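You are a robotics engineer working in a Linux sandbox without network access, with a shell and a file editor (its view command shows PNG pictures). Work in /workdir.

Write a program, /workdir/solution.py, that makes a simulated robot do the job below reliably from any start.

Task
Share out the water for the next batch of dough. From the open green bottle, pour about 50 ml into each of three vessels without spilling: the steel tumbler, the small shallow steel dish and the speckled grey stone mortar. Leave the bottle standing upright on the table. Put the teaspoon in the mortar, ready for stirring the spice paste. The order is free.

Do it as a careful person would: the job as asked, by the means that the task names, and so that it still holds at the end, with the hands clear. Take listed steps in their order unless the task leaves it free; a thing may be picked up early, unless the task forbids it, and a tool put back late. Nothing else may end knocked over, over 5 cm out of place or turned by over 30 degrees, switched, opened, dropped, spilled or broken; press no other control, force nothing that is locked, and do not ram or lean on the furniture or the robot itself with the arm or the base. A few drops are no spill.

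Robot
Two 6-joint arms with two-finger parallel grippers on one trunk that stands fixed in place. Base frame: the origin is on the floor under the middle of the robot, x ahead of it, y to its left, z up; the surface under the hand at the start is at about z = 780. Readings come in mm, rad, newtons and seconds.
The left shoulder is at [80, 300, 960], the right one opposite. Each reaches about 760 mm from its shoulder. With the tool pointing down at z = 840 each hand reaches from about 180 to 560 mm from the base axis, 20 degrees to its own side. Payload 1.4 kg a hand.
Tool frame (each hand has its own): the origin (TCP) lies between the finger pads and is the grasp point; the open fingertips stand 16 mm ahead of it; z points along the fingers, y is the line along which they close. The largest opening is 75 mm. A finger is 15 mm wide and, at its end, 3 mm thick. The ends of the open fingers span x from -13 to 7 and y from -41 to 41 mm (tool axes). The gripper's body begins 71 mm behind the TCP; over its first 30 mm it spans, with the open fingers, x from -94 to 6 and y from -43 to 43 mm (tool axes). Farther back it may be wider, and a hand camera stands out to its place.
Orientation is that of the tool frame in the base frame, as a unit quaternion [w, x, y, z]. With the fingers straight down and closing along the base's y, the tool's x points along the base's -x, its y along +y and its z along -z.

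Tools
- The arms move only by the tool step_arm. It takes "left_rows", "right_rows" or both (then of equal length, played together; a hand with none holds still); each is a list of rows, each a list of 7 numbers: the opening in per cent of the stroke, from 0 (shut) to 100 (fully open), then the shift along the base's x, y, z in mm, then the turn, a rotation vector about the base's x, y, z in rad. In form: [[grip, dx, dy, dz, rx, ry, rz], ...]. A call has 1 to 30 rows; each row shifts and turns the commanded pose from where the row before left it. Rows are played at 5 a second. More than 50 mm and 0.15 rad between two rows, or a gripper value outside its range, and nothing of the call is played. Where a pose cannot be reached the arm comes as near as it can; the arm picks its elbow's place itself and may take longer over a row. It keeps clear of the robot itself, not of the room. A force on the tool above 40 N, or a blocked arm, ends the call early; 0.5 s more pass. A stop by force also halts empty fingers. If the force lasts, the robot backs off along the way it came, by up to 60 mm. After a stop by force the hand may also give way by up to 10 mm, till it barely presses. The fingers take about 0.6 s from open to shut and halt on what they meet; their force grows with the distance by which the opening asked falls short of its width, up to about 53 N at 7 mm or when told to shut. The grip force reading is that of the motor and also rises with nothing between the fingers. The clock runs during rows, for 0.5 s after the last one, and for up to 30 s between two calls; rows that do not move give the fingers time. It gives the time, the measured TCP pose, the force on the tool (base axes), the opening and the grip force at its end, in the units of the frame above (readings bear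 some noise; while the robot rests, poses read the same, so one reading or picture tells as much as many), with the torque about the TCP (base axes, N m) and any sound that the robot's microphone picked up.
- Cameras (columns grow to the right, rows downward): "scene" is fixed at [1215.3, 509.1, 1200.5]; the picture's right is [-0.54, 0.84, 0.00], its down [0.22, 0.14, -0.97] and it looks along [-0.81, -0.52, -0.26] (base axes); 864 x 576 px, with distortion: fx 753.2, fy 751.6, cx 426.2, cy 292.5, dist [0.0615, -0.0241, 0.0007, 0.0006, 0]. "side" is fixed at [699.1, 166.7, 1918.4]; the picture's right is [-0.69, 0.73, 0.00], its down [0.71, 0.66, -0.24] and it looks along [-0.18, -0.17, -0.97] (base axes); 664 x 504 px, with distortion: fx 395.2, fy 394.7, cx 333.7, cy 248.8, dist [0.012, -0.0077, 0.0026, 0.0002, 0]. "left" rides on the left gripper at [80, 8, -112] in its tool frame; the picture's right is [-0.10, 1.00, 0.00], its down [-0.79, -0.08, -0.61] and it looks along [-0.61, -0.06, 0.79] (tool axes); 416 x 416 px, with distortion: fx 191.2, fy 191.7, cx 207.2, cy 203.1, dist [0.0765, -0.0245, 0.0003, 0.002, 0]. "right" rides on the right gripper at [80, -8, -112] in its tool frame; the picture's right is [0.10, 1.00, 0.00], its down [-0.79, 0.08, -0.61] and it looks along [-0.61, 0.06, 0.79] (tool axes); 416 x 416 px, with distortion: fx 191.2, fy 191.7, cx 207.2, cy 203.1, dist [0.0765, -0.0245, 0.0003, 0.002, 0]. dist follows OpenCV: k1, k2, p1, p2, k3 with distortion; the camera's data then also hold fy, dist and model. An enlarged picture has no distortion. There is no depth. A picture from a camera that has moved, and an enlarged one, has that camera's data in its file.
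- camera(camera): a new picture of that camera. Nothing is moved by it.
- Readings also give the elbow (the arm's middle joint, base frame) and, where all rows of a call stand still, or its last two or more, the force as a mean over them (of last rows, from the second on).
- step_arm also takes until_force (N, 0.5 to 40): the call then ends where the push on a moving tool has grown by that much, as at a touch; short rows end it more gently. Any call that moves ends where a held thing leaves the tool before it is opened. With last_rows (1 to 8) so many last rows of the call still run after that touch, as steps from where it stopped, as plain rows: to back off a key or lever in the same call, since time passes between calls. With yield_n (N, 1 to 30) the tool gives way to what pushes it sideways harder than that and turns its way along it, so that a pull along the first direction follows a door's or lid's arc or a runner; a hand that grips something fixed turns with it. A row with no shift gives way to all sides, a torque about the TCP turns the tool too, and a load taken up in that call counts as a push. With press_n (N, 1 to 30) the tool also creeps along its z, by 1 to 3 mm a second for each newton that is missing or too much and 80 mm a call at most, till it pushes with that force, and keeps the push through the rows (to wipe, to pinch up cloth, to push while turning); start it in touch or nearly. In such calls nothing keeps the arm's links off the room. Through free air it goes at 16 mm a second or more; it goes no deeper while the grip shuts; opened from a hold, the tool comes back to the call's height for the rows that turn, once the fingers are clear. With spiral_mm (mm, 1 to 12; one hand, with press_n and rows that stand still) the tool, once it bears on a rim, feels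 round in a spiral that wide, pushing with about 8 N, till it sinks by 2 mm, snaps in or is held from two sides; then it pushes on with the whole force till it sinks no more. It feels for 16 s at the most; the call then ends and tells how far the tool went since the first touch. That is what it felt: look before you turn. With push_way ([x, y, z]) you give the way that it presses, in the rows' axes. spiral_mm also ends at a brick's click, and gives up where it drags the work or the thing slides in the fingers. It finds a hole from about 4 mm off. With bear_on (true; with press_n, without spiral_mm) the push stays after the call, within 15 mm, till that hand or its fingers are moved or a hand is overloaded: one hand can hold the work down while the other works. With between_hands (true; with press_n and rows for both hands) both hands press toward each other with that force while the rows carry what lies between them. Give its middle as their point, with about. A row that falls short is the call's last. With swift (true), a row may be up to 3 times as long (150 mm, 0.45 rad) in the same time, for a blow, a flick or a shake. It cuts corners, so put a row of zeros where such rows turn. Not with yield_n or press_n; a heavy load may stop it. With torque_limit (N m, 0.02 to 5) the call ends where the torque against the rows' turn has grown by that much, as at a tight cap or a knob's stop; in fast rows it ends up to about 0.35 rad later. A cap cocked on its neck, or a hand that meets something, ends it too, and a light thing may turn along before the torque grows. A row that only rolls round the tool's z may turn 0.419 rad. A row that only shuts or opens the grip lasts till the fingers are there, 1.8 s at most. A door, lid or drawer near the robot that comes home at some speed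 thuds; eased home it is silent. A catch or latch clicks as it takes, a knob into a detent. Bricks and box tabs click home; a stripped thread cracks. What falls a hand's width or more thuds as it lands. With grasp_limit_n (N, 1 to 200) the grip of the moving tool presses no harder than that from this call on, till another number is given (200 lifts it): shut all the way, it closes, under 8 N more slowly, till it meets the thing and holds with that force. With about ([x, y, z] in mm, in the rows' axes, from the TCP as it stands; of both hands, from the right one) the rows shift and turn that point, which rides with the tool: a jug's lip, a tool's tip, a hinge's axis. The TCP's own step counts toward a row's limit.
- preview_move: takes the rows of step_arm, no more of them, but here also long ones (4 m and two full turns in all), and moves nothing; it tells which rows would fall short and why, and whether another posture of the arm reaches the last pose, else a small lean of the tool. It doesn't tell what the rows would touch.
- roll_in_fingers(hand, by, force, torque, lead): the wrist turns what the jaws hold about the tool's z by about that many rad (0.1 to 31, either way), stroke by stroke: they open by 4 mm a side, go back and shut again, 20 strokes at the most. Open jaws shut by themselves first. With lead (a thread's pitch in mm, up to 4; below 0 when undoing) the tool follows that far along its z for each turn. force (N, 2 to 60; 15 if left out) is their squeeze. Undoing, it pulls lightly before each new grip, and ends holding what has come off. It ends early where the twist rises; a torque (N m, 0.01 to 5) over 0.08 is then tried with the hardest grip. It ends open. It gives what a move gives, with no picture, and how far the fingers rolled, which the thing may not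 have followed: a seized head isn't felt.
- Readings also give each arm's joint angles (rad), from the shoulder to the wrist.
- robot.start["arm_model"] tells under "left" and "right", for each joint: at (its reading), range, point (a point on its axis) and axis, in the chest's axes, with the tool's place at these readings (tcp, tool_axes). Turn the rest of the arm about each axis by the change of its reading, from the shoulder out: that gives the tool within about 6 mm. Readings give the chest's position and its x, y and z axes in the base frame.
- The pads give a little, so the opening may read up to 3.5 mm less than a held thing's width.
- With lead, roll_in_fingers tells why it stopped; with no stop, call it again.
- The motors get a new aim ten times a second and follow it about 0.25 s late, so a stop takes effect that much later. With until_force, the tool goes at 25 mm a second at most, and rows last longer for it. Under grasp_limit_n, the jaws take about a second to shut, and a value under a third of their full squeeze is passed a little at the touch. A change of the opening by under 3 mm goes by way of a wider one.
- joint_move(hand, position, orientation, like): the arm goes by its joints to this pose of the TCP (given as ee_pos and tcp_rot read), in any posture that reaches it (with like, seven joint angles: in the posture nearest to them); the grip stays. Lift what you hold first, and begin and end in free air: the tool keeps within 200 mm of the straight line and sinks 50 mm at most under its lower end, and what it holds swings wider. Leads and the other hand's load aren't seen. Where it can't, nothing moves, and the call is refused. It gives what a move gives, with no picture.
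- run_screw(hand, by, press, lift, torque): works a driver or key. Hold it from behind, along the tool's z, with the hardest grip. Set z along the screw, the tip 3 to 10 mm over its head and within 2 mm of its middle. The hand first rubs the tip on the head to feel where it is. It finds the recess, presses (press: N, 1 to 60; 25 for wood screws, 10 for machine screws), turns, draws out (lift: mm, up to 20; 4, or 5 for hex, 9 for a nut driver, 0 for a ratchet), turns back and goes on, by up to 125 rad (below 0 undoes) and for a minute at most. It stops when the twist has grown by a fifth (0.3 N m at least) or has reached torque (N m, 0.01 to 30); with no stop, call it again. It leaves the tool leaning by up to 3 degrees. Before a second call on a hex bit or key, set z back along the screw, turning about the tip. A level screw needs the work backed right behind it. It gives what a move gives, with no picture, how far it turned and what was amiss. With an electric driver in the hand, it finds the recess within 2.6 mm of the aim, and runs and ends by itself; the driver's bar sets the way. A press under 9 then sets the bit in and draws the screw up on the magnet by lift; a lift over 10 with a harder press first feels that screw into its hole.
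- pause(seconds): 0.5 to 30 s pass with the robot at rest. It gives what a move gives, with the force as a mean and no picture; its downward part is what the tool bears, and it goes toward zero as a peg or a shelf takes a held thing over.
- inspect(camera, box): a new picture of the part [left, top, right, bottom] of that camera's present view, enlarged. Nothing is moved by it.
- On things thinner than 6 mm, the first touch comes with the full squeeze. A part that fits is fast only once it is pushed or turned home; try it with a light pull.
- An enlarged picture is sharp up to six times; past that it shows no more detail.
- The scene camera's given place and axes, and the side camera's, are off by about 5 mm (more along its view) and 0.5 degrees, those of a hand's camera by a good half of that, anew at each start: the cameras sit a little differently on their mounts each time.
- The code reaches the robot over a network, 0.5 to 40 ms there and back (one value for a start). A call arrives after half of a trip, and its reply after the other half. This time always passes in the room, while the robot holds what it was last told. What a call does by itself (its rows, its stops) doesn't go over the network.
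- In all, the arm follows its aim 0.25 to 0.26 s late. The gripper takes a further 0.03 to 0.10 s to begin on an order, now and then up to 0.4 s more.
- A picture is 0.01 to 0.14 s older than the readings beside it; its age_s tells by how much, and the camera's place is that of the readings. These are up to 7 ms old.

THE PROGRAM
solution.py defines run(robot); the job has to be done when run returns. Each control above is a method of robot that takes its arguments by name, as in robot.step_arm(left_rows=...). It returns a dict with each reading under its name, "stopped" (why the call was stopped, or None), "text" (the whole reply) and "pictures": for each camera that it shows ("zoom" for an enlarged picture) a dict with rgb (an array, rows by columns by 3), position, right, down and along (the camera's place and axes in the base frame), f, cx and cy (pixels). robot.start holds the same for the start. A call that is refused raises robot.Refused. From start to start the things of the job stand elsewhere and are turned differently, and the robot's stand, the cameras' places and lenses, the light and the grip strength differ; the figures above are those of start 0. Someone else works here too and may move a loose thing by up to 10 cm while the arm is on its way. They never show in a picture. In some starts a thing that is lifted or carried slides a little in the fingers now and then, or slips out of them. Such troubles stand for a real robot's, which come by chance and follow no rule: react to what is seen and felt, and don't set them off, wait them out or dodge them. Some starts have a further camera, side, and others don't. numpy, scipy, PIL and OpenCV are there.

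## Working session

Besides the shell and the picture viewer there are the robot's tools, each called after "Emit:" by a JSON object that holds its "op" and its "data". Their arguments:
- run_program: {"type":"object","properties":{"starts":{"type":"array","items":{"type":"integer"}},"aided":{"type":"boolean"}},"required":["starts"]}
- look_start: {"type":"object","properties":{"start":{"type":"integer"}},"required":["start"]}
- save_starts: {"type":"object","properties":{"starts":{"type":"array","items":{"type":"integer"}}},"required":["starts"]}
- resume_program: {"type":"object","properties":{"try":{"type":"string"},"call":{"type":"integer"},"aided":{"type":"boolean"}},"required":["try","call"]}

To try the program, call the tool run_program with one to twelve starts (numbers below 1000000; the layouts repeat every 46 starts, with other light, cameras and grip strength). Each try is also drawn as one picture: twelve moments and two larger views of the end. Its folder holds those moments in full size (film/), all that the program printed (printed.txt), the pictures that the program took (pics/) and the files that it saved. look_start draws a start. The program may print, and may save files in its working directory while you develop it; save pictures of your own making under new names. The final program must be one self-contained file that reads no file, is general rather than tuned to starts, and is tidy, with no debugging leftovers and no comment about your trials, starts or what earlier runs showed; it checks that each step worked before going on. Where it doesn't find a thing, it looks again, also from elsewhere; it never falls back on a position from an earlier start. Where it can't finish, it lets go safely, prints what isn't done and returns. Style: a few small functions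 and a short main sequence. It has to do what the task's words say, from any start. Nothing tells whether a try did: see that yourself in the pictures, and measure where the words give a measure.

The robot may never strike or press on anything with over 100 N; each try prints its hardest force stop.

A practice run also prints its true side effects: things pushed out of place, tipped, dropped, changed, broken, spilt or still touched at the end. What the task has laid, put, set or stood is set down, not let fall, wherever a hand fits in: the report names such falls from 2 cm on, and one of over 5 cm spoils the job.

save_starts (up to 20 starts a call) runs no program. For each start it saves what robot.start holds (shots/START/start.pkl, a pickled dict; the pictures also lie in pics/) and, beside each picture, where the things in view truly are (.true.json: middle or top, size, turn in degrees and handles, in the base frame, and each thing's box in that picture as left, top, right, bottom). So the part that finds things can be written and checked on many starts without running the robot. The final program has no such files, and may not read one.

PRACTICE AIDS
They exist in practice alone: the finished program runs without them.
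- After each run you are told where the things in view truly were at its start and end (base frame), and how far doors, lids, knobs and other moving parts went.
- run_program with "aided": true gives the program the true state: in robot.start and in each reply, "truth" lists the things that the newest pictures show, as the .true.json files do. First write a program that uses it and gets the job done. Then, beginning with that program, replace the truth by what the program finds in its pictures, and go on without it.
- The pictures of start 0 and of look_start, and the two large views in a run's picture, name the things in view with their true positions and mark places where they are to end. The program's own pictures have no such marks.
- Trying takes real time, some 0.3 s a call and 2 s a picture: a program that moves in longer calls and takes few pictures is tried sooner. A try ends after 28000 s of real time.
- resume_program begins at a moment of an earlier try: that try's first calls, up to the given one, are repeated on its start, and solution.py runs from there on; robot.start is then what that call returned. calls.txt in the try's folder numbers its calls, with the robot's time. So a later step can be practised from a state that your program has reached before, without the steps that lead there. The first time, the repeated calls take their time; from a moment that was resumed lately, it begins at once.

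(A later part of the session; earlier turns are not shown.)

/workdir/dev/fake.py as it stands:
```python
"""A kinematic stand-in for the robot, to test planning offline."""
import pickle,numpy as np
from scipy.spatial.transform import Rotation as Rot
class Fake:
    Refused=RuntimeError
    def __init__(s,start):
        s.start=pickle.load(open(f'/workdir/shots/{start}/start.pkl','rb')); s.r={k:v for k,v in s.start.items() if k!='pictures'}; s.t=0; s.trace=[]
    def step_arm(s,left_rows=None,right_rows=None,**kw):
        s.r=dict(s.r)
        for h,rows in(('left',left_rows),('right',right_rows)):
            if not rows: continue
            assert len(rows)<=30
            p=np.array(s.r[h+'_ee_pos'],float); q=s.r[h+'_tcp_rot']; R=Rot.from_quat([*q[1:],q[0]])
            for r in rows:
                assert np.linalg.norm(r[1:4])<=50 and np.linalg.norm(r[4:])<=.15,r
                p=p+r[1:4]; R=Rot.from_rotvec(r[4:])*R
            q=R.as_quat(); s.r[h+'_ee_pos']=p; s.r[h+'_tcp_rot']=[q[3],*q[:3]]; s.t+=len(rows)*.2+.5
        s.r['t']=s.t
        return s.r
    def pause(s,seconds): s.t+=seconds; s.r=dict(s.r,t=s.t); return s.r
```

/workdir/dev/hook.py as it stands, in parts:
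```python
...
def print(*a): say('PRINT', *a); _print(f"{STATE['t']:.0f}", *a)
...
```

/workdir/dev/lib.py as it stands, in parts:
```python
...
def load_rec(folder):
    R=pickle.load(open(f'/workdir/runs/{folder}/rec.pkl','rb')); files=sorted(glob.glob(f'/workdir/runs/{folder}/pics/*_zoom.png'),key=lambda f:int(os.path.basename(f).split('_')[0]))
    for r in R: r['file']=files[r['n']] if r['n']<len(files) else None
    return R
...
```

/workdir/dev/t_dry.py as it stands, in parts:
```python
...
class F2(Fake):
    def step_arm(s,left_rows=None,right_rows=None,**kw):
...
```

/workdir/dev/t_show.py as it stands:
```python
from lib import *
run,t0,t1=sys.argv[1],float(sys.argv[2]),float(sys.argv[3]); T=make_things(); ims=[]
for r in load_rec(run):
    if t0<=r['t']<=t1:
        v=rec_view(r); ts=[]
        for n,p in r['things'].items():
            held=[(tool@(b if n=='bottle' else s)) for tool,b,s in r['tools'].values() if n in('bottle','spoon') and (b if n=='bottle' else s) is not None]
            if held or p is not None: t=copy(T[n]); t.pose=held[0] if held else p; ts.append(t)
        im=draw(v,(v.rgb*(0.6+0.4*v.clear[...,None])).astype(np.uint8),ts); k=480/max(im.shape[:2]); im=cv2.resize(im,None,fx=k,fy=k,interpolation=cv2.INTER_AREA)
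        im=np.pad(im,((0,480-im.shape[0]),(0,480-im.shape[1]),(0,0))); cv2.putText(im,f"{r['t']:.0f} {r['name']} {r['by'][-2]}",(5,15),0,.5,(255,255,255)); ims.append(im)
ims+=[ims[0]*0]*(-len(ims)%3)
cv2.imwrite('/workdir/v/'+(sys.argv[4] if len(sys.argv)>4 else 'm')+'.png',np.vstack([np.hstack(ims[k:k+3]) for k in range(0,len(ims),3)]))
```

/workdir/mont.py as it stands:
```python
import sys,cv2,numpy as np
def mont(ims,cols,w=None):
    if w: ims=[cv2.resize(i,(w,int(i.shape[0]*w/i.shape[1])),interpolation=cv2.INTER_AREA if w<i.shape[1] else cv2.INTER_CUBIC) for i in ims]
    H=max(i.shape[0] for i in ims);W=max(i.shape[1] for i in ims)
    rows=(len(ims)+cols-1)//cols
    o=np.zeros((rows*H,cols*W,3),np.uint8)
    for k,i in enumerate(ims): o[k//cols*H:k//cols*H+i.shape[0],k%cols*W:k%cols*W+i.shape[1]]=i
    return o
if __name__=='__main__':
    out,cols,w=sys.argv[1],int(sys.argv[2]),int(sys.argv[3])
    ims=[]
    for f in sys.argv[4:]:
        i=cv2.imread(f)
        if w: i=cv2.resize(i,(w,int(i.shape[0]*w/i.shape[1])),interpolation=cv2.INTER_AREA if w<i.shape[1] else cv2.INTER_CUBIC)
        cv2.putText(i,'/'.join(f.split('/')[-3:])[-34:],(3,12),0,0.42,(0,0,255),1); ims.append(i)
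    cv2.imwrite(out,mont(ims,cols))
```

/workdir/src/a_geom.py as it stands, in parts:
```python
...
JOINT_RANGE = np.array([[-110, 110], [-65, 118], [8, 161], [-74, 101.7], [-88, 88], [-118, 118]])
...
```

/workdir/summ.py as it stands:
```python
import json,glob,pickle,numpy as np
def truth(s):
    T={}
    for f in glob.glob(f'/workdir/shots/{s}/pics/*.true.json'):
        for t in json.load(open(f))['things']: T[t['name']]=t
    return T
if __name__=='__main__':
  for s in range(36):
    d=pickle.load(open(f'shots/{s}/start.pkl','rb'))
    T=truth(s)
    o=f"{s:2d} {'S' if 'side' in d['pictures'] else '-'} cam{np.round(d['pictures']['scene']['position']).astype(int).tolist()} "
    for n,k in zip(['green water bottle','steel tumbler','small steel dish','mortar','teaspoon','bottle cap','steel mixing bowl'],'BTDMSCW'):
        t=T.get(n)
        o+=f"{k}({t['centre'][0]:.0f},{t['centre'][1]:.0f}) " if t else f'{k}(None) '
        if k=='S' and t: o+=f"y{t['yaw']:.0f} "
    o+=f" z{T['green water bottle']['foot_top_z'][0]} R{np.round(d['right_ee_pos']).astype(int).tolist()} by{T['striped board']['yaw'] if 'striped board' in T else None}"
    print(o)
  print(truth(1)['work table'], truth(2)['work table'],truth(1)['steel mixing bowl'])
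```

View /workdir/v/m.png

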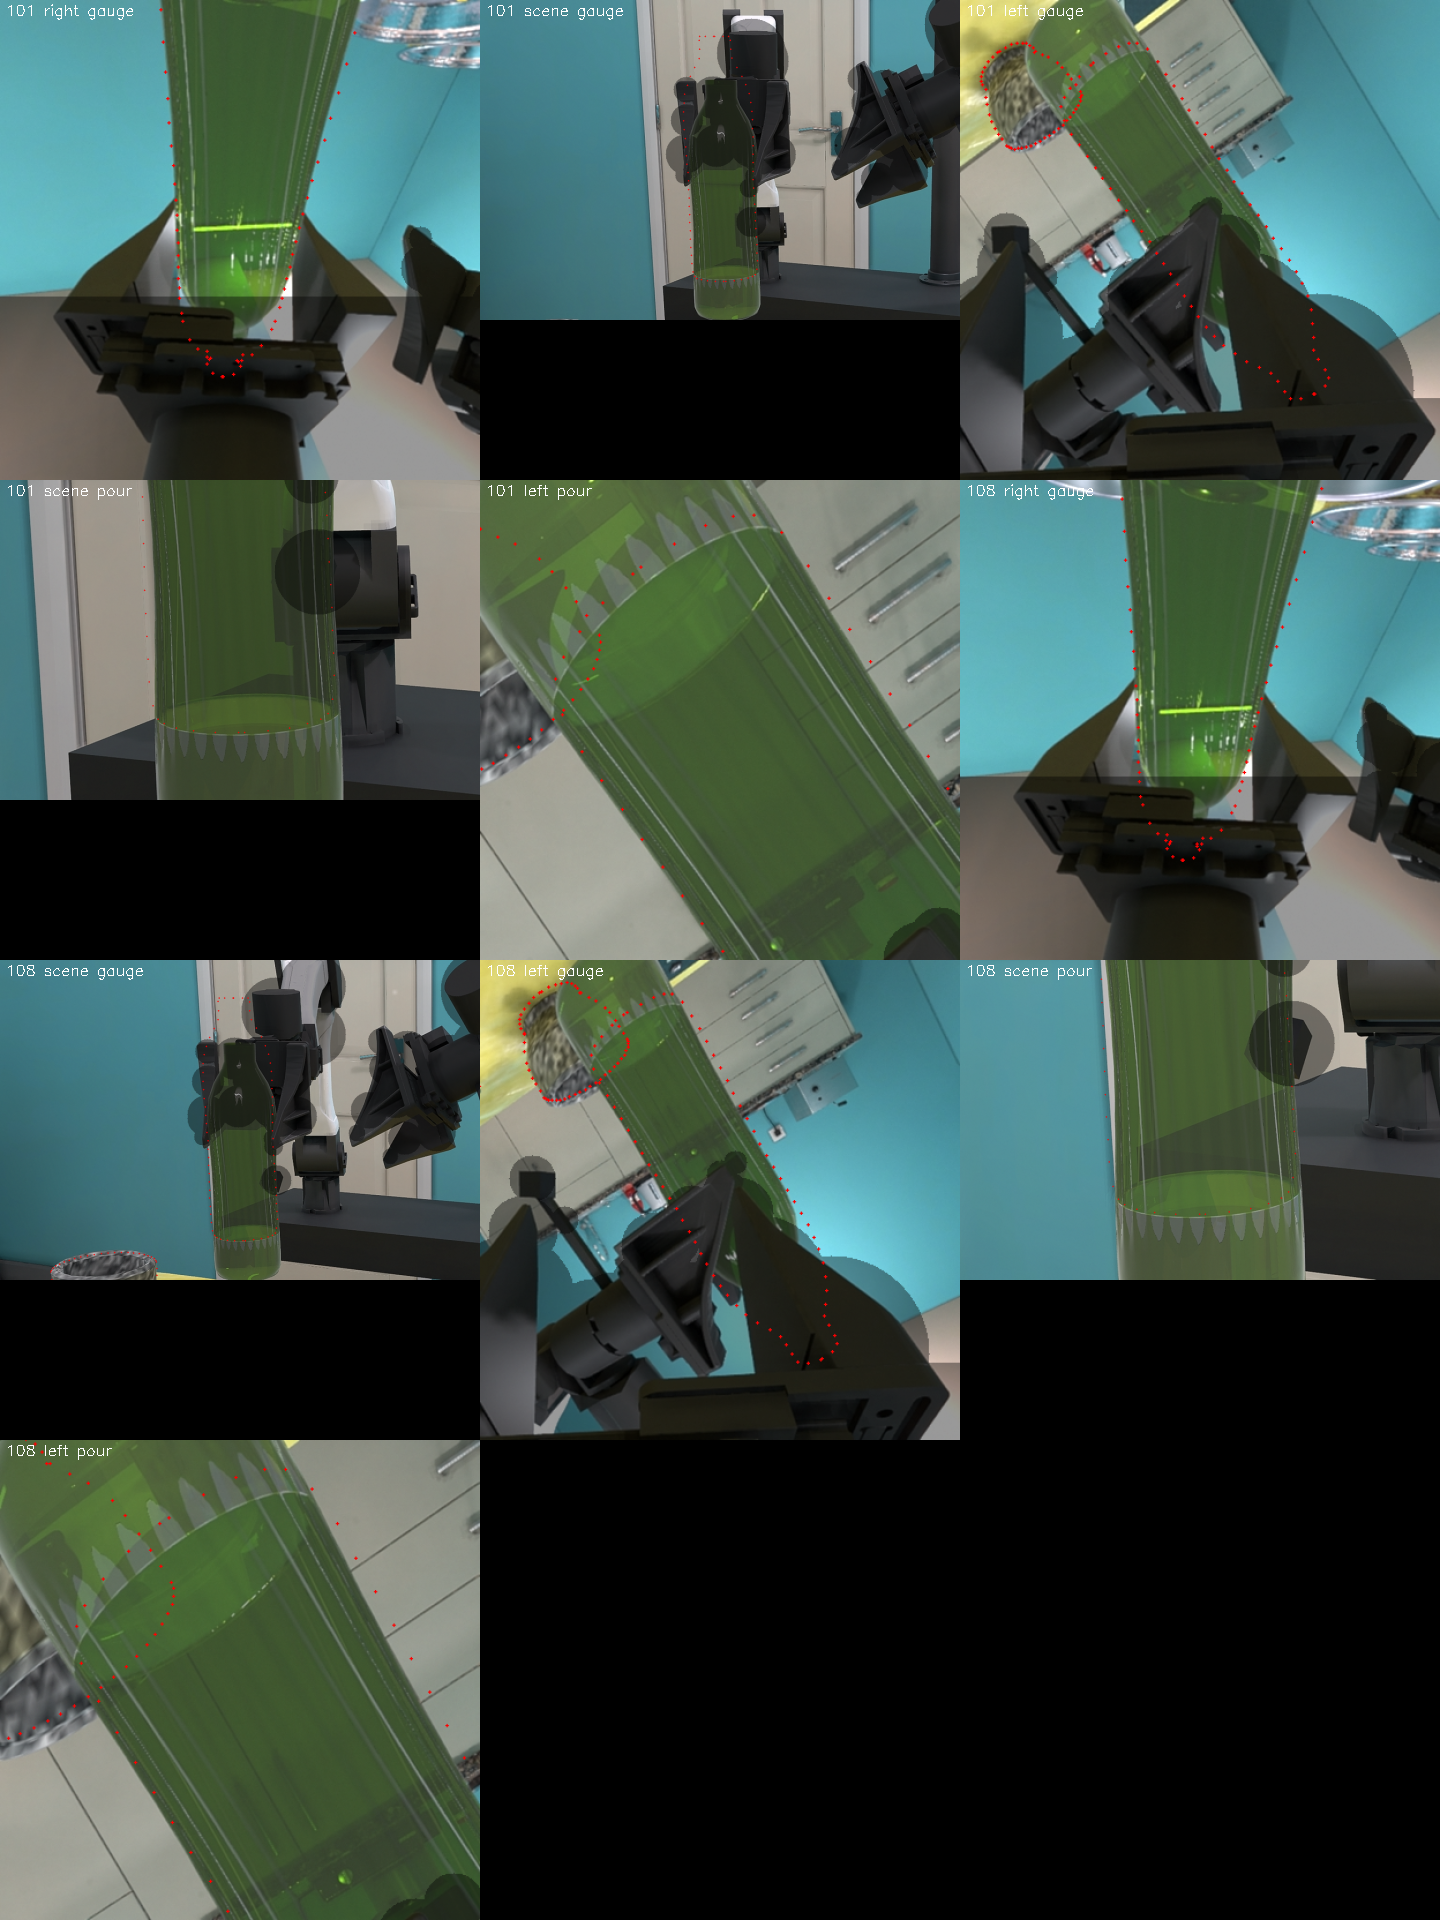

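View /workdir/runs/017_start26/film.png

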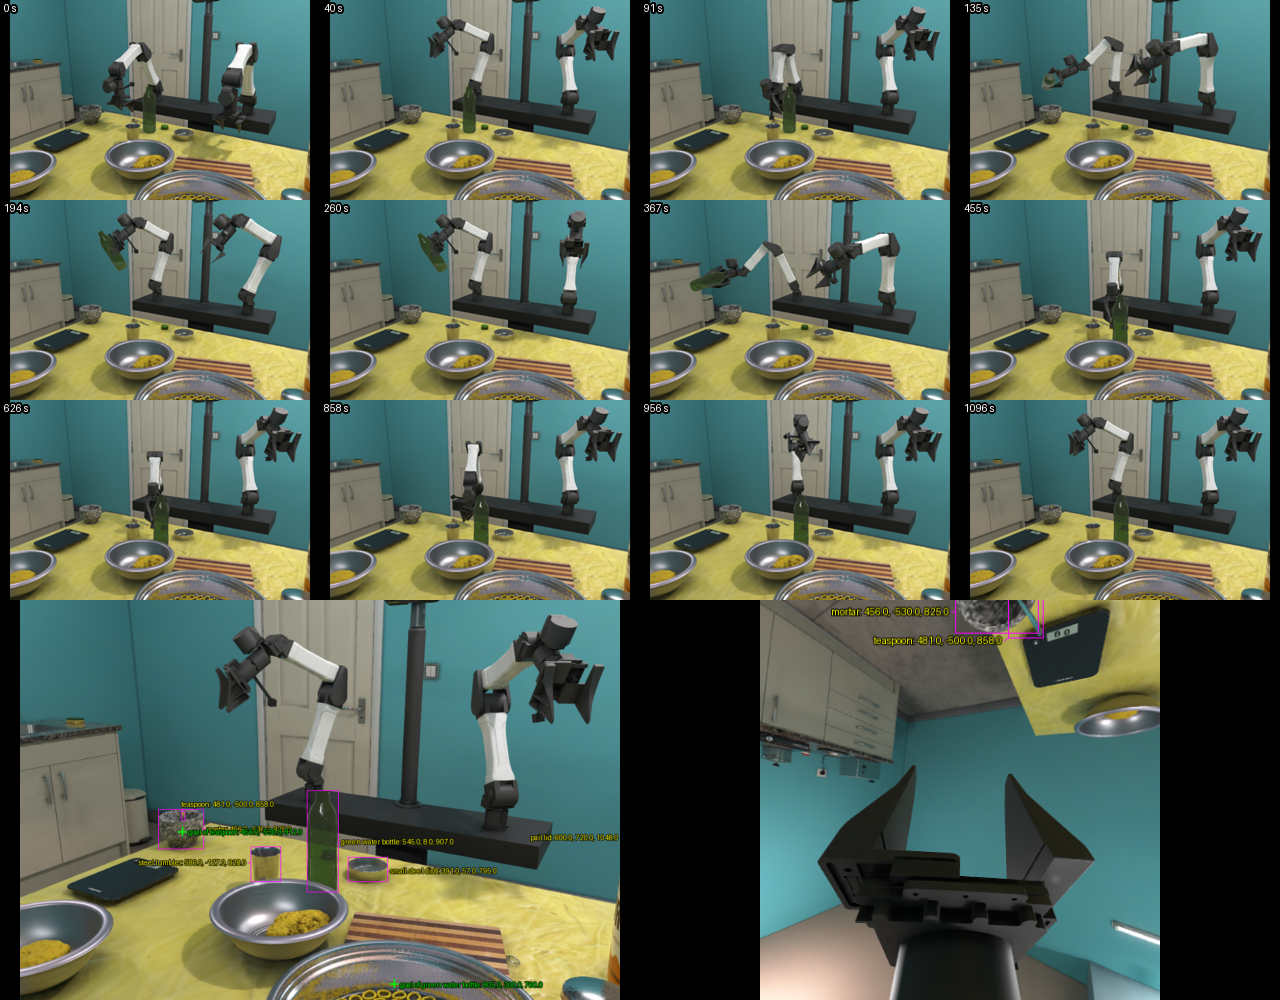

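```bash
cd /workdir; grep -n "slid by" runs/017_start30/log.txt | head; python3 - <<'E'
import sys; sys.path.insert(0,'dev')
from lib import *
for r in load_rec('017_start26'):
    if 140<r['t']<420 and r['name']=='right': print(round(r['t']), r['by'][-2:], r['joints']['right'], r['errors'][0].reshape(-1,6)[6])
print(JOINT_RANGE.T)
E
ls runs/017_start26 runs/017_start26/film; awk '$1>305 && $1<460' runs/017_start26/log.txt | cut -c1-250 | grep -v "slid by" | head -90
```

```text
30:101   slid by [-6.4 -0.1] -1.3 score [232. 269.]
35:108   slid by [-4.4  0.9] -0.5 score [243. 251.]
41:122   slid by [-1.1  1.3] -2.1 score [195. 234.]
44:129   slid by [-4.  -0.6] 1.6 score [202. 229.]
61:175   slid by [-0.   5.8] 1.7 score [ 78. 136.]
152 ['tip', 'examine_grip'] [-46.4   -0.52 135.74 -36.12  -3.38 -87.2 ] [-0.52  0.7  -0.16  5.56 -0.36  1.29]
157 ['tip', 'examine_grip'] [-43.19  13.82 136.36 -52.08   4.37 -91.82] [-0.56  0.8  -0.16  6.23 -0.46  0.84]
309 ['tip', 'examine_grip'] [-56.42  26.94 110.91 -53.47 -50.44 -85.94] [-0.6   0.85 -0.45  6.74 -0.49  0.58]
314 ['tip', 'examine_grip'] [-56.06  35.44 112.65 -65.32 -50.05 -92.02] [-0.57  0.95 -0.47  7.53 -0.47  1.09]
323 ['tip', 'examine_grip'] [-55.55  35.47 113.05 -66.42 -49.64 -92.97] [-0.59  0.97 -0.5   7.66 -0.53  1.1 ]
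335 ['gauge', 'examine_grip'] [ 27.71   2.69  97.54 -10.75  13.08  -0.67] [-0.59  0.97 -0.5   7.66 -0.53  1.1 ]
351 ['tip', 'examine_grip'] [-56.05  29.03 106.43 -50.84 -57.42 -87.74] [-0.59  0.97 -0.5   7.66 -0.53  1.1 ]
355 ['tip', 'examine_grip'] [-54.79  38.14 107.2  -62.1  -58.3  -91.93] [-0.59  0.97 -0.5   7.66 -0.53  1.1 ]
363 ['tip', 'examine_grip'] [-53.99  38.24 107.22 -63.2  -56.27 -92.61] [-0.59  0.97 -0.5   7.66 -0.53  1.1 ]
376 ['gauge', 'examine_grip'] [27.78  3.11 93.19 -5.33 13.4  -0.07] [-0.59  0.97 -0.5   7.66 -0.53  1.1 ]
390 ['tip', 'examine_grip'] [-54.42  28.86 107.03 -51.39 -57.05 -87.46] [-0.59  0.97 -0.5   7.66 -0.53  1.1 ]
393 ['tip', 'examine_grip'] [-53.98  36.35 109.47 -62.83 -57.37 -91.89] [-0.59  0.97 -0.5   7.66 -0.53  1.1 ]
400 ['tip', 'examine_grip'] [-53.54  36.4  110.32 -63.77 -56.64 -93.4 ] [-0.59  0.97 -0.5   7.66 -0.53  1.1 ]
411 ['gauge', 'examine_grip'] [27.82  3.19 90.63 -2.92 13.61 -0.25] [-0.59  0.97 -0.5   7.66 -0.53  1.1 ]
[[-110.   -65.     8.   -74.   -88.  -118. ]
 [ 110.   118.   161.   101.7   88.   118. ]]
runs/017_start26:
calls.txt
film
film.png
log.txt
map.png
pics
printed.txt
rec.pkl
solution.py

runs/017_start26/film:
00_0s.png
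01_40s.png
02_91s.png
03_135s.png
04_194s.png
05_260s.png
06_367s.png
07_455s.png
08_626s.png
09_858s.png
10_956s.png
11_1096s.png
307   settle r [ 438.9 -672.1 1032.4] err(tool) [ 2.1  3.4 -1.6] [-0.4  0.3 -0.1] bias [-0.2 -1.2 -0.8  0.3 -0.3 -0.8]
309   settle r [ 439.4 -676.7  987.5] err(tool) [ 0.5 -3.1 -1.3] [ 0.2 -0.3 -0.3] bias [ 0.  -0.5  0.1 -0.3 -0.  -0.4]
309 grip bottle [ 439.7 -659.8  984.8] tilt 82.07 slide [-1.5  2.6] -0.0 true [457.0, -666.0, 987.0] yaw 172.0 tilt 82 z [920.0, 1054.0] | mortar [ 441.4 -521.8  823.8] tilt 0.0 votes 0.47 true [456.0, -530.0, 825.0] yaw 52.0 tilt 0 z [780.0, 870.0]
314   settle r [ 440.8 -672.1  945.7] err(tool) [ 0.8 -0.7 -0.7] [ 0.  -0.2 -0.5] bias [ 0.3 -0.   0.2 -0.8  0.4 -0.2]
314 grip bottle [ 440.  -658.5  945.1] tilt 89.36 slide [1.5 2.3] 0.0 true [458.0, -662.0, 949.0] yaw -178.0 tilt 90 z [898.0, 1000.0] | mortar [ 441.8 -521.9  823.8] tilt 0.0 votes 0.52 true [456.0, -530.0, 825.0] yaw 52.0 tilt 0 z [780.0, 870.0]
317     tilt 90.78 aim 90.29
318     tilt 91.49 aim 91.29
319     tilt 92.64 aim 92.29
320     tilt 93.28 aim 92.60
320     tilt 93.21 aim 92.60
321     tilt 93.21 aim 92.60
322     tilt 93.22 aim 92.60
323 grip bottle [ 442.4 -653.7  946.9] tilt 90.86 slide [0.  2.5] -0.3 true [461.0, -658.0, 951.0] yaw -176.0 tilt 91 z [898.0, 1004.0] | 
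326 TIP mortar right goal 140.8 lead 1.10 spin -90 head 90 h 65 from 176.8 model 140.9 course [0.0, 1.0, 1.9, 2.7, 3.4, 4.2, 4.9] [90.78, 91.49, 92.64, 93.28, 93.21, 93.21, 93.21] call 181
335   settle r [ 539.5  -90.7 1101. ] err(tool) [ 1.4 -0.5 -1. ] [ 0.2  0.5 -0.5] bias [-1.6 -0.8  2.9 -6.  -3.6  3.7]
335 grip bottle [ 548.   -88.3 1113. ] tilt 1.85 slide [ 1.4 12.6] -2.5 true [554.0, -99.0, 1112.0] yaw 144.0 tilt 2 z [983.0, 1241.0] | 
335   level None 39.25
335   level left 38.25
335 GAUGE 146.1 eq tilt 93.14 call 190
348   settle r [ 452.2 -661.7 1041.6] err(tool) [-2.1 -1.8 -5.1] [ 0.9 -0.9 -0.4] bias [-0.4 -0.3 -0.  -0.4 -1.3 -0.3]
351   settle r [ 457.6 -666.8  985.8] err(tool) [-0.1 -0.3 -0.3] [ 0.1 -0.1 -0.4] bias [ 0.3 -0.2  0.1  1.4  0.5 -1. ]
351 grip bottle [ 456.3 -662.   986.3] tilt 83.44 slide [9.8 3.3] -0.0 true [472.0, -667.0, 990.0] yaw -177.0 tilt 84 z [926.0, 1054.0] | mortar [ 442.7 -520.4  823.8] tilt 0.0 votes 0.55 true [456.0, -530.0, 825.0] yaw 52.0 tilt 0 z [780.0, 870.0]
355   settle r [ 467.2 -656.   942.8] err(tool) [-0.3  2.4 -0.1] [-0.1  0.3  0.1] bias [ 0.2 -0.1 -0.2  0.7  0.2 -0.8]
355 grip bottle [ 463.4 -650.3  943. ] tilt 88.86 slide [8.5 1.6] -2.0 true [482.0, -657.0, 947.0] yaw -168.0 tilt 89 z [895.0, 1000.0] | mortar [ 443.6 -519.5  823.8] tilt 0.0 votes 0.55 true [456.0, -530.0, 825.0] yaw 52.0 tilt 0 z [780.0, 870.0]
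359     tilt 91.98 aim 92.11
360     tilt 93.11 aim 93.11
361     tilt 93.73 aim 93.92
362     tilt 93.73 aim 93.92
363 grip bottle [ 466.9 -650.8  946. ] tilt 90.42 slide [8.7 1.3] -2.3 true [486.0, -656.0, 951.0] yaw -167.0 tilt 91 z [898.0, 1003.0] | 
367 TIP mortar right goal 130.1 lead 0.97 spin -90 head 100 h 65 from 146.1 model 131.9 course [0.0, 0.9, 1.9, 2.6] [91.98, 93.1, 93.73, 93.73] call 213
376   settle r [ 541.5  -89.5 1112.2] err(tool) [-1.2  0.1 -1.6] [ 0.5 -0.1 -0.3] bias [-1.4 -1.1  2.7 -5.4 -3.2  3.9]
376 grip bottle [ 542.5  -89.2 1116.2] tilt 0.92 slide [10.4  5.4] -1.3 true [556.0, -97.0, 1119.0] yaw 144.0 tilt 1 z [991.0, 1246.0] | 
376   level None 35.75
376   level left 34.5
376 GAUGE 131.7 eq tilt 93.64 call 222
388   settle r [ 461.4 -651.4 1044.3] err(tool) [-1.5 -2.  -4.6] [ 0.5 -0.7 -0.6] bias [-0.2 -0.  -0.8  0.3 -1.1 -0.6]
390   settle r [ 466.7 -655.   985.2] err(tool) [-0.3  1.3  0.2] [-0.  -0.1 -0.3] bias [ 0.4 -0.5  0.5  1.3  0.5 -1.2]
390 grip bottle [ 466.  -659.4  984.7] tilt 83.29 slide [19.   3.7] -0.2 true [482.0, -664.0, 987.0] yaw -176.0 tilt 83 z [922.0, 1052.0] | mortar [ 444.  -518.6  823.8] tilt 0.0 votes 0.57 true [456.0, -530.0, 825.0] yaw 52.0 tilt 0 z [780.0, 870.0]
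393   settle r [ 467.  -646.4  947.7] err(tool) [ 0.9 -2.4 -0.7] [ 0.   0.2 -0.1] bias [ 0.4 -0.5  0.5  1.3  0.5 -1.2]
393 grip bottle [ 465.7 -652.1  947.6] tilt 89.06 slide [20.2  3. ] -0.8 true [484.0, -656.0, 952.0] yaw -168.0 tilt 89 z [900.0, 1004.0] | mortar [ 443.7 -519.5  823.8] tilt 0.0 votes 0.54 true [456.0, -530.0, 825.0] yaw 52.0 tilt 0 z [780.0, 870.0]
397     tilt 92.14 aim 92.10
398     tilt 93.33 aim 93.10
398     tilt 93.89 aim 93.74
400 grip bottle [ 465.2 -647.2  946.8] tilt 90.59 slide [18.5  2.6] -2.1 true [484.0, -652.0, 951.0] yaw -166.0 tilt 91 z [898.0, 1004.0] | 
403 TIP mortar right goal 126.8 lead 1.05 spin -90 head 100 h 65 from 131.7 model 125.4 course [0.0, 0.9, 1.7] [92.13, 93.32, 93.88] call 243
411   settle r [ 542.8  -89.4 1123.3] err(tool) [-2.6 -0.2 -0.6] [ 0.7  0.  -0.4] bias [-1.7 -1.2  1.7 -4.9 -3.6  3.8]
411 grip bottle [ 551.5  -87.2 1121.1] tilt 0.85 slide [15.3 14.4] -2.8 true [557.0, -97.0, 1120.0] yaw 144.0 tilt 1 z [992.0, 1248.0] | 
411   level None 34.5
411   level left 33.5
411 GAUGE 127.2 eq tilt 93.80 call 252
424   settle r [ 529.2   21.5 1038.4] err(tool) [ 1.4 -1.5 -3.3] [ 0.5 -0.1  0.3] bias [-1.4  1.4 -0.2 -4.5 -3.9  3.4]
424 grip bottle [ 527.8   20.  1034. ] tilt 0.79 slide [19.1  3.6] -1.9 true [545.0, 8.0, 1037.0] yaw 179.0 tilt 0 z [909.0, 1164.0] | 
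428   settle r [537.1  32.9 938.3] err(tool) [-1.8 -0.3 -0.9] [-0.  -0.5 -0.2] bias [-1.1  2.5 -1.8 -3.5 -3.8  3.7]
428 grip bottle [535.9  31.4 938.8] tilt 0.75 slide [14.2  3.1] -2.1 true [553.0, 18.0, 936.0] yaw 179.0 tilt 2 z [808.0, 1064.0] | 
433   jaws r 100 75.3 [539.   35.9 910.9] err(tool) [-2.2  0.7 -0.8] [ 2.3  0.9 -2.8] bias [0. 0. 0. 0. 0. 0.] call 267
435 examine 14.6 bottle [544.6  15.4 906.8] tilt 0.0 votes 1.06 true [556.0, 9.0, 907.0] yaw 155.0 tilt 0 z [780.0, 1034.0] off [-0.6  1.  -0.5  7.7  0.   0.9]
441   settle r [489.6 -30.6 982.2] err(tool) [-2.3  0.1 -0.3] [ 0.3 -0.3  0. ] bias [-1.9  2.8  0.3 -3.4 -4.   4. ]
441 examine 0.7 bottle [545.2  15.5 906.8] tilt 0.0 votes 1.02 true [556.0, 9.0, 907.0] yaw 155.0 tilt 0 z [780.0, 1034.0] off [-0.7  1.  -0.4  7.6  0.2  0.8]
446   settle r [491.1 -29.9 906.9] err(tool) [-7.2 -0.1  0.3] [ 0.1 -0.8 -0. ] bias [-1.9  3.  -1.2 -1.9 -4.   3.6]
446 examine 0.6 bottle [545.5  16.1 906.8] tilt 0.0 votes 1.06 true [556.0, 9.0, 907.0] yaw 155.0 tilt 0 z [780.0, 1034.0] off [-0.7  1.  -0.4  7.4  0.4  0.7]
451   settle r [509.3 -14.6 902.3] err(tool) [-4.9 -0.3  0.8] [-0.1 -0.4 -0. ] bias [-1.5  3.  -0.8 -2.  -3.6  3.6]
451 examine 0.8 bottle [545.9  16.8 906.8] tilt 0.0 votes 0.59 true [556.0, 9.0, 907.0] yaw 155.0 tilt 0 z [780.0, 1034.0] off [-0.7  1.  -0.4  7.3  0.6  0.6]
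456   settle r [524.6  -1.2 900. ] err(tool) [-4.8 -0.1  0.5] [ 0.1 -0.4  0.2] bias [-1.5  3.  -1.1 -1.7 -3.8  3.6]
456 examine 2.6 bottle [543.7  15.4 906.8] tilt 0.0 votes 0.37 true [556.0, 9.0, 907.0] yaw 155.0 tilt 0 z [780.0, 1034.0] off [-0.7  1.  -0.4  7.3  0.7  0.5]
458   settle r [520.5  -2.8 894.8] err(tool) [ 0.6  0.9 -0.6] [-0.   0.2  0. ] bias [-1.5  3.  -0.5 -2.  -3.8  3.6]
```

```bash
cd /workdir; python3 dev/t_show.py 017_start26 150 158 m; awk '$1>790' runs/017_start26/log.txt | cut -c1-200 | grep -v "slid by\|settle\|^[0-9]*    [a-z]" | head -90
```

```text
791 grip bottle [535.4  31.8 934.7] tilt 0.38 slide [4.7 3.1] 0.6 true [544.0, 25.0, 936.0] yaw 118.0 tilt 1 z [808.0, 1064.0] | 
797   jaws r 100 74.8 [536.4  29.7 899.9] err(tool) [-4.  -2.1 -1.9] [ 2.3  0.8 -3.5] bias [0. 0. 0. 0. 0. 0.] call 622
799 examine 10.4 bottle [535.2  14.8 906.8] tilt 0.0 votes 1.08 true [545.0, 8.0, 907.0] yaw 95.0 tilt 0 z [780.0, 1034.0] off [-1.   1.2 -0.4  6.7 -0.5  1. ]
810 examine 6.1 spoon [ 309.2 -256.   787. ] tilt 0.0 yaw -101 votes 1.52 true [321.0, -264.0, 787.0] yaw -99.0 tilt 0 z [780.0, 794.0] off [-1.   1.3 -0.4  6.4 -0.5  1.1]
814 examine 0.2 spoon [ 309.3 -256.   787. ] tilt 0.0 yaw -101 votes 1.57 true [321.0, -264.0, 787.0] yaw -99.0 tilt 0 z [780.0, 794.0] off [-1.   1.3 -0.4  6.3 -0.4  1.1]
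818   jaws r 40.0 30.3 [ 318.7 -210.4  853.6] err(tool) [-0.4 -0.6 -3.1] [ 0.5 -0.8  0.1] bias [-1.1  3.  -1.1 -0.9 -1.6  3. ] call 641
823     z 809.9 lag 9.4 push 1.1
824     z 803.2 lag 8.7 push 1.3
826   jaws r 0 0.0 [ 324.4 -207.7  803. ] err(tool) [-4.4 -6.2 -8.2] [ 1.4 -1.1 -0.1] bias [-0.6  3.  -2.5 -0.1 -1.2  3.1] call 649
828 PRINT spoon: the fingers missed the spoon
831   jaws r 100 75.0 [ 322.  -208.7  889.9] err(tool) [-2.8 -3.8 -4.3] [ 0.6 -0.5 -0.1] bias [-0.6  3.  -2.5 -0.1 -1.2  3.1] call 652
834   jaws r 100 75.0 [ 326.7 -206.  1029.8] err(tool) [-4.4 -5.3 -9.6] [ 1.5 -1.1 -0.2] bias [-0.6  3.  -2.5 -0.1 -1.2  3.1] call 654
836   jaws l 100 75.0 [ 293.4  478.4 1202.2] err(tool) [0.5 3.9 7. ] [ 0.3  0.5 -2.6] bias [0. 0. 0. 0. 0. 0.] call 656
837   jaws l 100 75.0 [ 293.4  478.4 1202.2] err(tool) [0.5 3.9 7. ] [ 0.3  0.5 -2.6] bias [0. 0. 0. 0. 0. 0.] call 657
845 examine 0.3 spoon [ 309.6 -256.3  787. ] tilt 0.0 yaw -101 votes 1.55 true [321.0, -264.0, 787.0] yaw -99.0 tilt 0 z [780.0, 794.0] off [-1.   1.3 -0.4  6.3 -0.5  1.2]
850 examine 0.3 spoon [ 309.  -256.2  787. ] tilt 0.0 yaw -100 votes 1.56 true [321.0, -264.0, 787.0] yaw -99.0 tilt 0 z [780.0, 794.0] off [-1.   1.3 -0.4  6.2 -0.4  1.3]
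855   jaws r 40.0 30.2 [ 321.  -211.   856.2] err(tool) [-0.6 -2.5 -5.6] [ 1.  -0.6 -0.1] bias [-0.9  3.  -1.7 -0.6 -1.2  2.7] call 673
860     z 807.7 lag 7.2 push 2.6
861     z 801.8 lag 7.3 push 2.1
863   jaws r 0 0.0 [ 319.1 -209.8  800.9] err(tool) [-1.6 -1.5 -6.4] [ 0.8 -0.7 -0. ] bias [-0.8  3.  -1.5 -0.4 -1.2  3. ] call 681
864 PRINT spoon: the fingers missed the spoon
867   jaws r 100 74.8 [ 317.4 -211.4  887.8] err(tool) [ 0.4 -0.1 -2.3] [-0.2 -0.1  0. ] bias [-0.8  3.  -1.5 -0.4 -1.2  3. ] call 684
870   jaws r 100 74.8 [ 320.9 -210.9 1022.2] err(tool) [-1.2 -3.2 -4.3] [ 0.7 -0.5 -0.1] bias [-0.8  3.  -1.5 -0.4 -1.2  3. ] call 686
872   jaws l 100 75.0 [ 293.1  478.1 1201.8] err(tool) [1.  4.  6.8] [ 0.3  0.6 -2.6] bias [0. 0. 0. 0. 0. 0.] call 688
874   jaws l 100 75.0 [ 293.1  478.1 1201.8] err(tool) [1.  4.  6.8] [ 0.3  0.6 -2.6] bias [0. 0. 0. 0. 0. 0.] call 689
881 examine 0.9 spoon [ 309.8 -255.5  787. ] tilt 0.0 yaw -101 votes 1.56 true [321.0, -264.0, 787.0] yaw -99.0 tilt 0 z [780.0, 794.0] off [-1.   1.3 -0.4  6.2 -0.4  1.4]
887 examine 0.7 spoon [ 309.5 -256.2  787. ] tilt 0.0 yaw -101 votes 1.59 true [321.0, -264.0, 787.0] yaw -99.0 tilt 0 z [780.0, 794.0] off [-1.   1.3 -0.4  6.2 -0.4  1.5]
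890   jaws r 40.0 29.3 [ 321.3 -208.3  857. ] err(tool) [-2.5 -2.6 -6.4] [ 1.1 -1.  -0. ] bias [-0.7  3.  -1.8 -0.7 -1.3  3.2] call 705
896     z 806.7 lag 6.2 push 1.4
897     z 800.6 lag 6.1 push 3.1
899   jaws r 0 0.0 [ 320.3 -210.3  800.6] err(tool) [-1.2 -2.2 -6. ] [ 1.5 -0.8 -0.1] bias [-0.9  3.  -1.5 -0.7 -1.1  2.6] call 713
900 PRINT spoon: the fingers missed the spoon
903   jaws r 100 74.9 [ 320.7 -210.1  887.4] err(tool) [-1.3 -2.4 -1.9] [ 0.4 -0.1 -0.2] bias [-0.9  3.  -1.5 -0.7 -1.1  2.6] call 716
906   jaws r 100 74.9 [ 325.9 -209.3 1020.6] err(tool) [-1.8 -5.5 -3.1] [ 0.9 -0.4 -0.2] bias [-0.9  3.  -1.5 -0.7 -1.1  2.6] call 718
909   jaws l 100 75.0 [ 293.   478.1 1201.5] err(tool) [1.4 4.  6.8] [ 0.3  0.6 -2.6] bias [0. 0. 0. 0. 0. 0.] call 720
910   jaws l 100 75.0 [ 293.   478.1 1201.5] err(tool) [1.4 4.  6.8] [ 0.3  0.6 -2.6] bias [0. 0. 0. 0. 0. 0.] call 721
918 examine 0.1 spoon [ 309.6 -256.1  787. ] tilt 0.0 yaw -101 votes 1.54 true [321.0, -264.0, 787.0] yaw -99.0 tilt 0 z [780.0, 794.0] off [-1.   1.3 -0.4  6.2 -0.4  1.5]
923 examine 0.1 spoon [ 309.8 -256.1  787. ] tilt 0.0 yaw -101 votes 1.52 true [321.0, -264.0, 787.0] yaw -99.0 tilt 0 z [780.0, 794.0] off [-1.   1.3 -0.4  6.2 -0.4  1.6]
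927   jaws r 40.0 29.8 [ 320.4 -210.2  855.8] err(tool) [-1.3 -2.1 -5.1] [ 1.1 -0.8 -0. ] bias [-0.9  3.  -1.7 -0.8 -1.3  2.8] call 737
932     z 810.1 lag 9.6 push 1.5
933     z 802.7 lag 8.2 push 2.2
935   jaws r 0 0.2 [ 322.9 -209.2  802.5] err(tool) [-2.8 -4.2 -7.8] [ 1.3 -1.3 -0.1] bias [-1.2  3.  -2.  -0.2 -1.6  2.5] call 745
937 PRINT spoon: the fingers missed the spoon
939   jaws r 100 75.2 [ 321.3 -210.5  888.9] err(tool) [-1.  -2.7 -3.4] [ 0.2 -0.5 -0.2] bias [-1.2  3.  -2.  -0.2 -1.6  2.5] call 748
943   jaws r 100 75.2 [ 325.9 -210.1 1024.6] err(tool) [-1.9 -4.8 -5.6] [ 0.8 -0.5 -0.1] bias [-1.2  3.  -2.  -0.2 -1.6  2.5] call 750
945   jaws l 100 75.0 [ 292.9  478.2 1201.3] err(tool) [1.5 4.1 6.9] [ 0.3  0.7 -2.6] bias [0. 0. 0. 0. 0. 0.] call 752
946   jaws l 100 75.0 [ 292.8  478.2 1201.3] err(tool) [1.6 4.2 6.9] [ 0.3  0.7 -2.6] bias [0. 0. 0. 0. 0. 0.] call 753
978 survey spoon [ 309.8 -256.1  787. ] tilt 0.0 yaw -101 votes 1.52 true [321.0, -264.0, 787.0] yaw -99.0 tilt 0 z [780.0, 794.0]
978 survey bottle [535.6  14.9 906.8] tilt 0.0 votes 3.27 true [545.0, 8.0, 907.0] yaw 95.0 tilt 0 z [780.0, 1034.0]
978 survey tumbler [ 575.4 -120.8  827. ] tilt 0.0 votes 1.61 true [586.0, -127.0, 828.0] yaw -41.0 tilt 0 z [780.0, 875.0]
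978 survey mortar [ 438.9 -525.   823.8] tilt 0.0 votes 1.70 true [456.0, -530.0, 825.0] yaw 52.0 tilt 0 z [780.0, 870.0]
978 survey dish [381.7  64.8 795. ] tilt 0.0 votes 3.62 true [391.0, 57.0, 795.0] yaw 165.0 tilt 0 z [780.0, 811.0]
1000 examine 4.6 spoon [ 307.6 -252.   787. ] tilt 0.0 yaw -101 votes 1.48 true [321.0, -264.0, 787.0] yaw -99.0 tilt 0 z [780.0, 794.0] off [-1.2  1.2 -0.6  6.5 -1.4  1.2]
1005 examine 1.1 spoon [ 308. -253.  787.] tilt 0.0 yaw -101 votes 1.61 true [321.0, -264.0, 787.0] yaw -99.0 tilt 0 z [780.0, 794.0] off [-1.2  1.2 -0.6  6.4 -1.3  1.2]
1009   jaws r 40.0 29.9 [ 318.2 -205.8  855.2] err(tool) [-1.4 -1.3 -4.5] [ 1.  -0.8 -0.1] bias [-1.   3.  -1.5 -0.6 -1.4  2.8] call 788
1014     z 810.6 lag 10.1 push 2.1
1015     z 803.7 lag 9.2 push 3.3
1017   jaws r 0 0.0 [ 321.4 -205.8  803.5] err(tool) [-2.9 -4.6 -8.8] [ 1.4 -0.9  0. ] bias [-1.1  3.  -2.5  0.2 -1.4  2.7] call 796
1019 PRINT spoon: the fingers missed the spoon
1021   jaws r 100 74.8 [ 319.7 -207.4  890.2] err(tool) [-0.9 -3.  -4.6] [ 0.3 -0.1 -0.1] bias [-1.1  3.  -2.5  0.2 -1.4  2.7] call 799
1025   jaws r 100 74.8 [ 324.6 -206.4 1027.8] err(tool) [-2.2 -5.1 -7.5] [ 1.1 -0.8 -0.1] bias [-1.1  3.  -2.5  0.2 -1.4  2.7] call 801
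1027   jaws l 100 75.0 [ 291.6  479.6 1202. ] err(tool) [2.2 5.3 8.3] [ 0.1  1.  -2.3] bias [0. 0. 0. 0. 0. 0.] call 803
1028   jaws l 100 75.0 [ 291.6  479.6 1202. ] err(tool) [2.2 5.3 8.3] [ 0.   1.1 -2.4] bias [0. 0. 0. 0. 0. 0.] call 804
1036 examine 0.7 spoon [ 308.4 -252.4  787. ] tilt 0.0 yaw -101 votes 1.59 true [321.0, -264.0, 787.0] yaw -99.0 tilt 0 z [780.0, 794.0] off [-1.2  1.2 -0.6  6.4 -1.1  1.2]
1040 examine 0.6 spoon [ 308.5 -253.   787. ] tilt 0.0 yaw -101 votes 1.63 true [321.0, -264.0, 787.0] yaw -99.0 tilt 0 z [780.0, 794.0] off [-1.2  1.2 -0.6  6.4 -1.   1.3]
1045   jaws r 40.0 29.4 [ 319.1 -206.6  855.7] err(tool) [-1.2 -2.  -5. ] [ 1.  -0.7 -0.1] bias [-1.1  3.  -1.2 -0.8 -1.6  2.5] call 820
1050     z 805.7 lag 5.2 push 2.7
1051     z 800.4 lag 5.9 push 1.4
1052     z 797.4 lag 5.9 push 1.5
1053     z 793.6 lag 5.1 push 2.0
1054     z 793.2 lag 7.7 push 3.8
1056   jaws r 0 7.9 [ 316.7 -207.1  793.2] err(tool) [-0.8  0.3 -7.6] [ 0.6 -0.7  0.3] bias [-1.   3.  -1.3 -0.9 -1.2  2.9] call 831
1058 lift_spoon right 33
1070 examine 5.7 mortar [ 440.8 -519.6  823.8] tilt 0.0 votes 0.41 true [456.0, -530.0, 825.0] yaw 52.0 tilt 0 z [780.0, 870.0] off [-0.5 -0.3 -0.  -0.   0.5  1.9]
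1078     z 906.6 lag 6.9 push 1.4
1079     z 901.4 lag 7.7 push 1.1
1082   jaws r 40.0 29.9 [ 477.4 -481.4  908.6] err(tool) [-4.2 -0.3 -6.4] [ 1.6 -0.1 -2.9] bias [0. 0. 0. 0. 0. 0.] call 852
1085   jaws r 100 75.1 [ 478.7 -484.9 1008.8] err(tool) [ -7.1  -3.2 -10.4] [ 2.4 -0.4 -4. ] bias [0. 0. 0. 0. 0. 0.] call 854
1085 in mortar True true [481.0, -500.0, 858.0] yaw -130.0 tilt 52 z [798.0, 918.0] true [456.0, -530.0, 825.0] yaw 52.0 tilt 0 z [780.0, 870.0]
1096 PRINT real 2426 p c Lr 177 m 146 m 132 m 127 Lr t 93 t 83 t 74 dx Lr d 41 d 25 Lr Sr in=True
```

View /workdir/v/m.png

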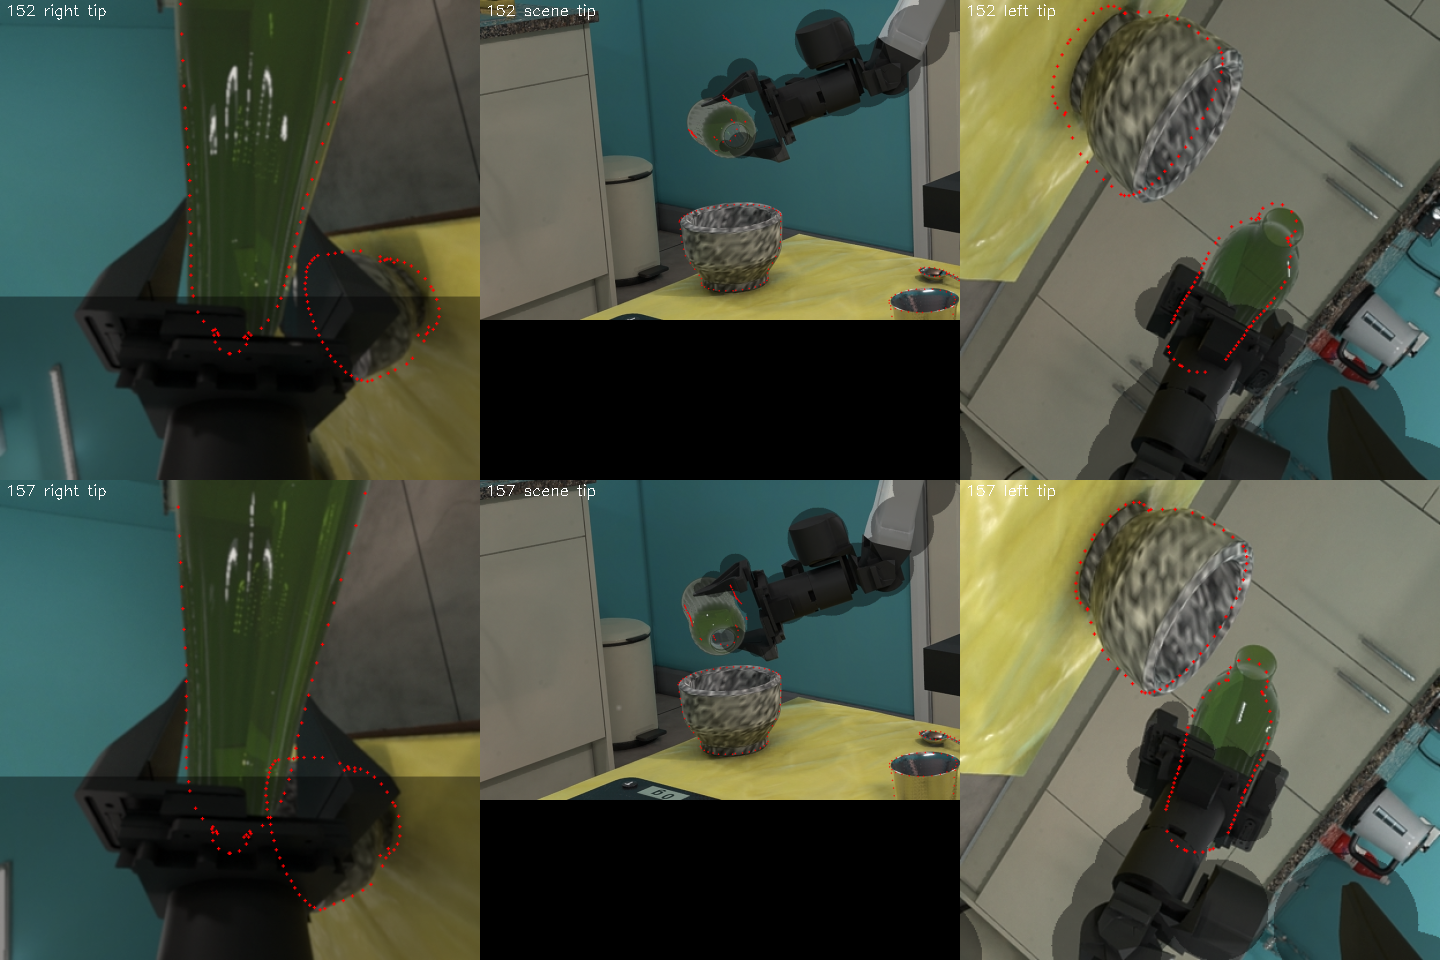

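```bash
cd /workdir; cat > dev/dbg1.py <<'E'
def run(robot):
    def show(tag, r):
        print(tag, 't', r['t'], r['stopped'] if 'stopped' in r else '', 'pos', r['right_ee_pos'], 'J', np.degrees(r['right_joint angles']).round(1).tolist(), 'F', r['right_force'], 'T', r['right_ft_torque'])
    show('start', robot.start); print(robot.start.get('text', '')[:900])
    show('pause', robot.pause(seconds=1))
    for row in ([0]*6, [0,0,3,0,0,0], [0,0,3,0,0,0], [0,0,0,0.03,0,0], [0,0,-6,0,0,0], [0,0,0,-0.03,0,0], [0,0,0,0,0.03,0], [0,0,0,0,-0.03,0], [0,0,0,0,0,0.03]):
        r = robot.step_arm(right_rows=[[0, *row]]); show(str(row), r)
        if r['stopped']: print(r['text'][:900]); show('pause', robot.pause(seconds=1))
    robot.inspect(camera='scene', box=[0, 0, 500, 400])
E
cat src/a_geom.py dev/dbg1.py > solution.py
```

```text
(no output)
```

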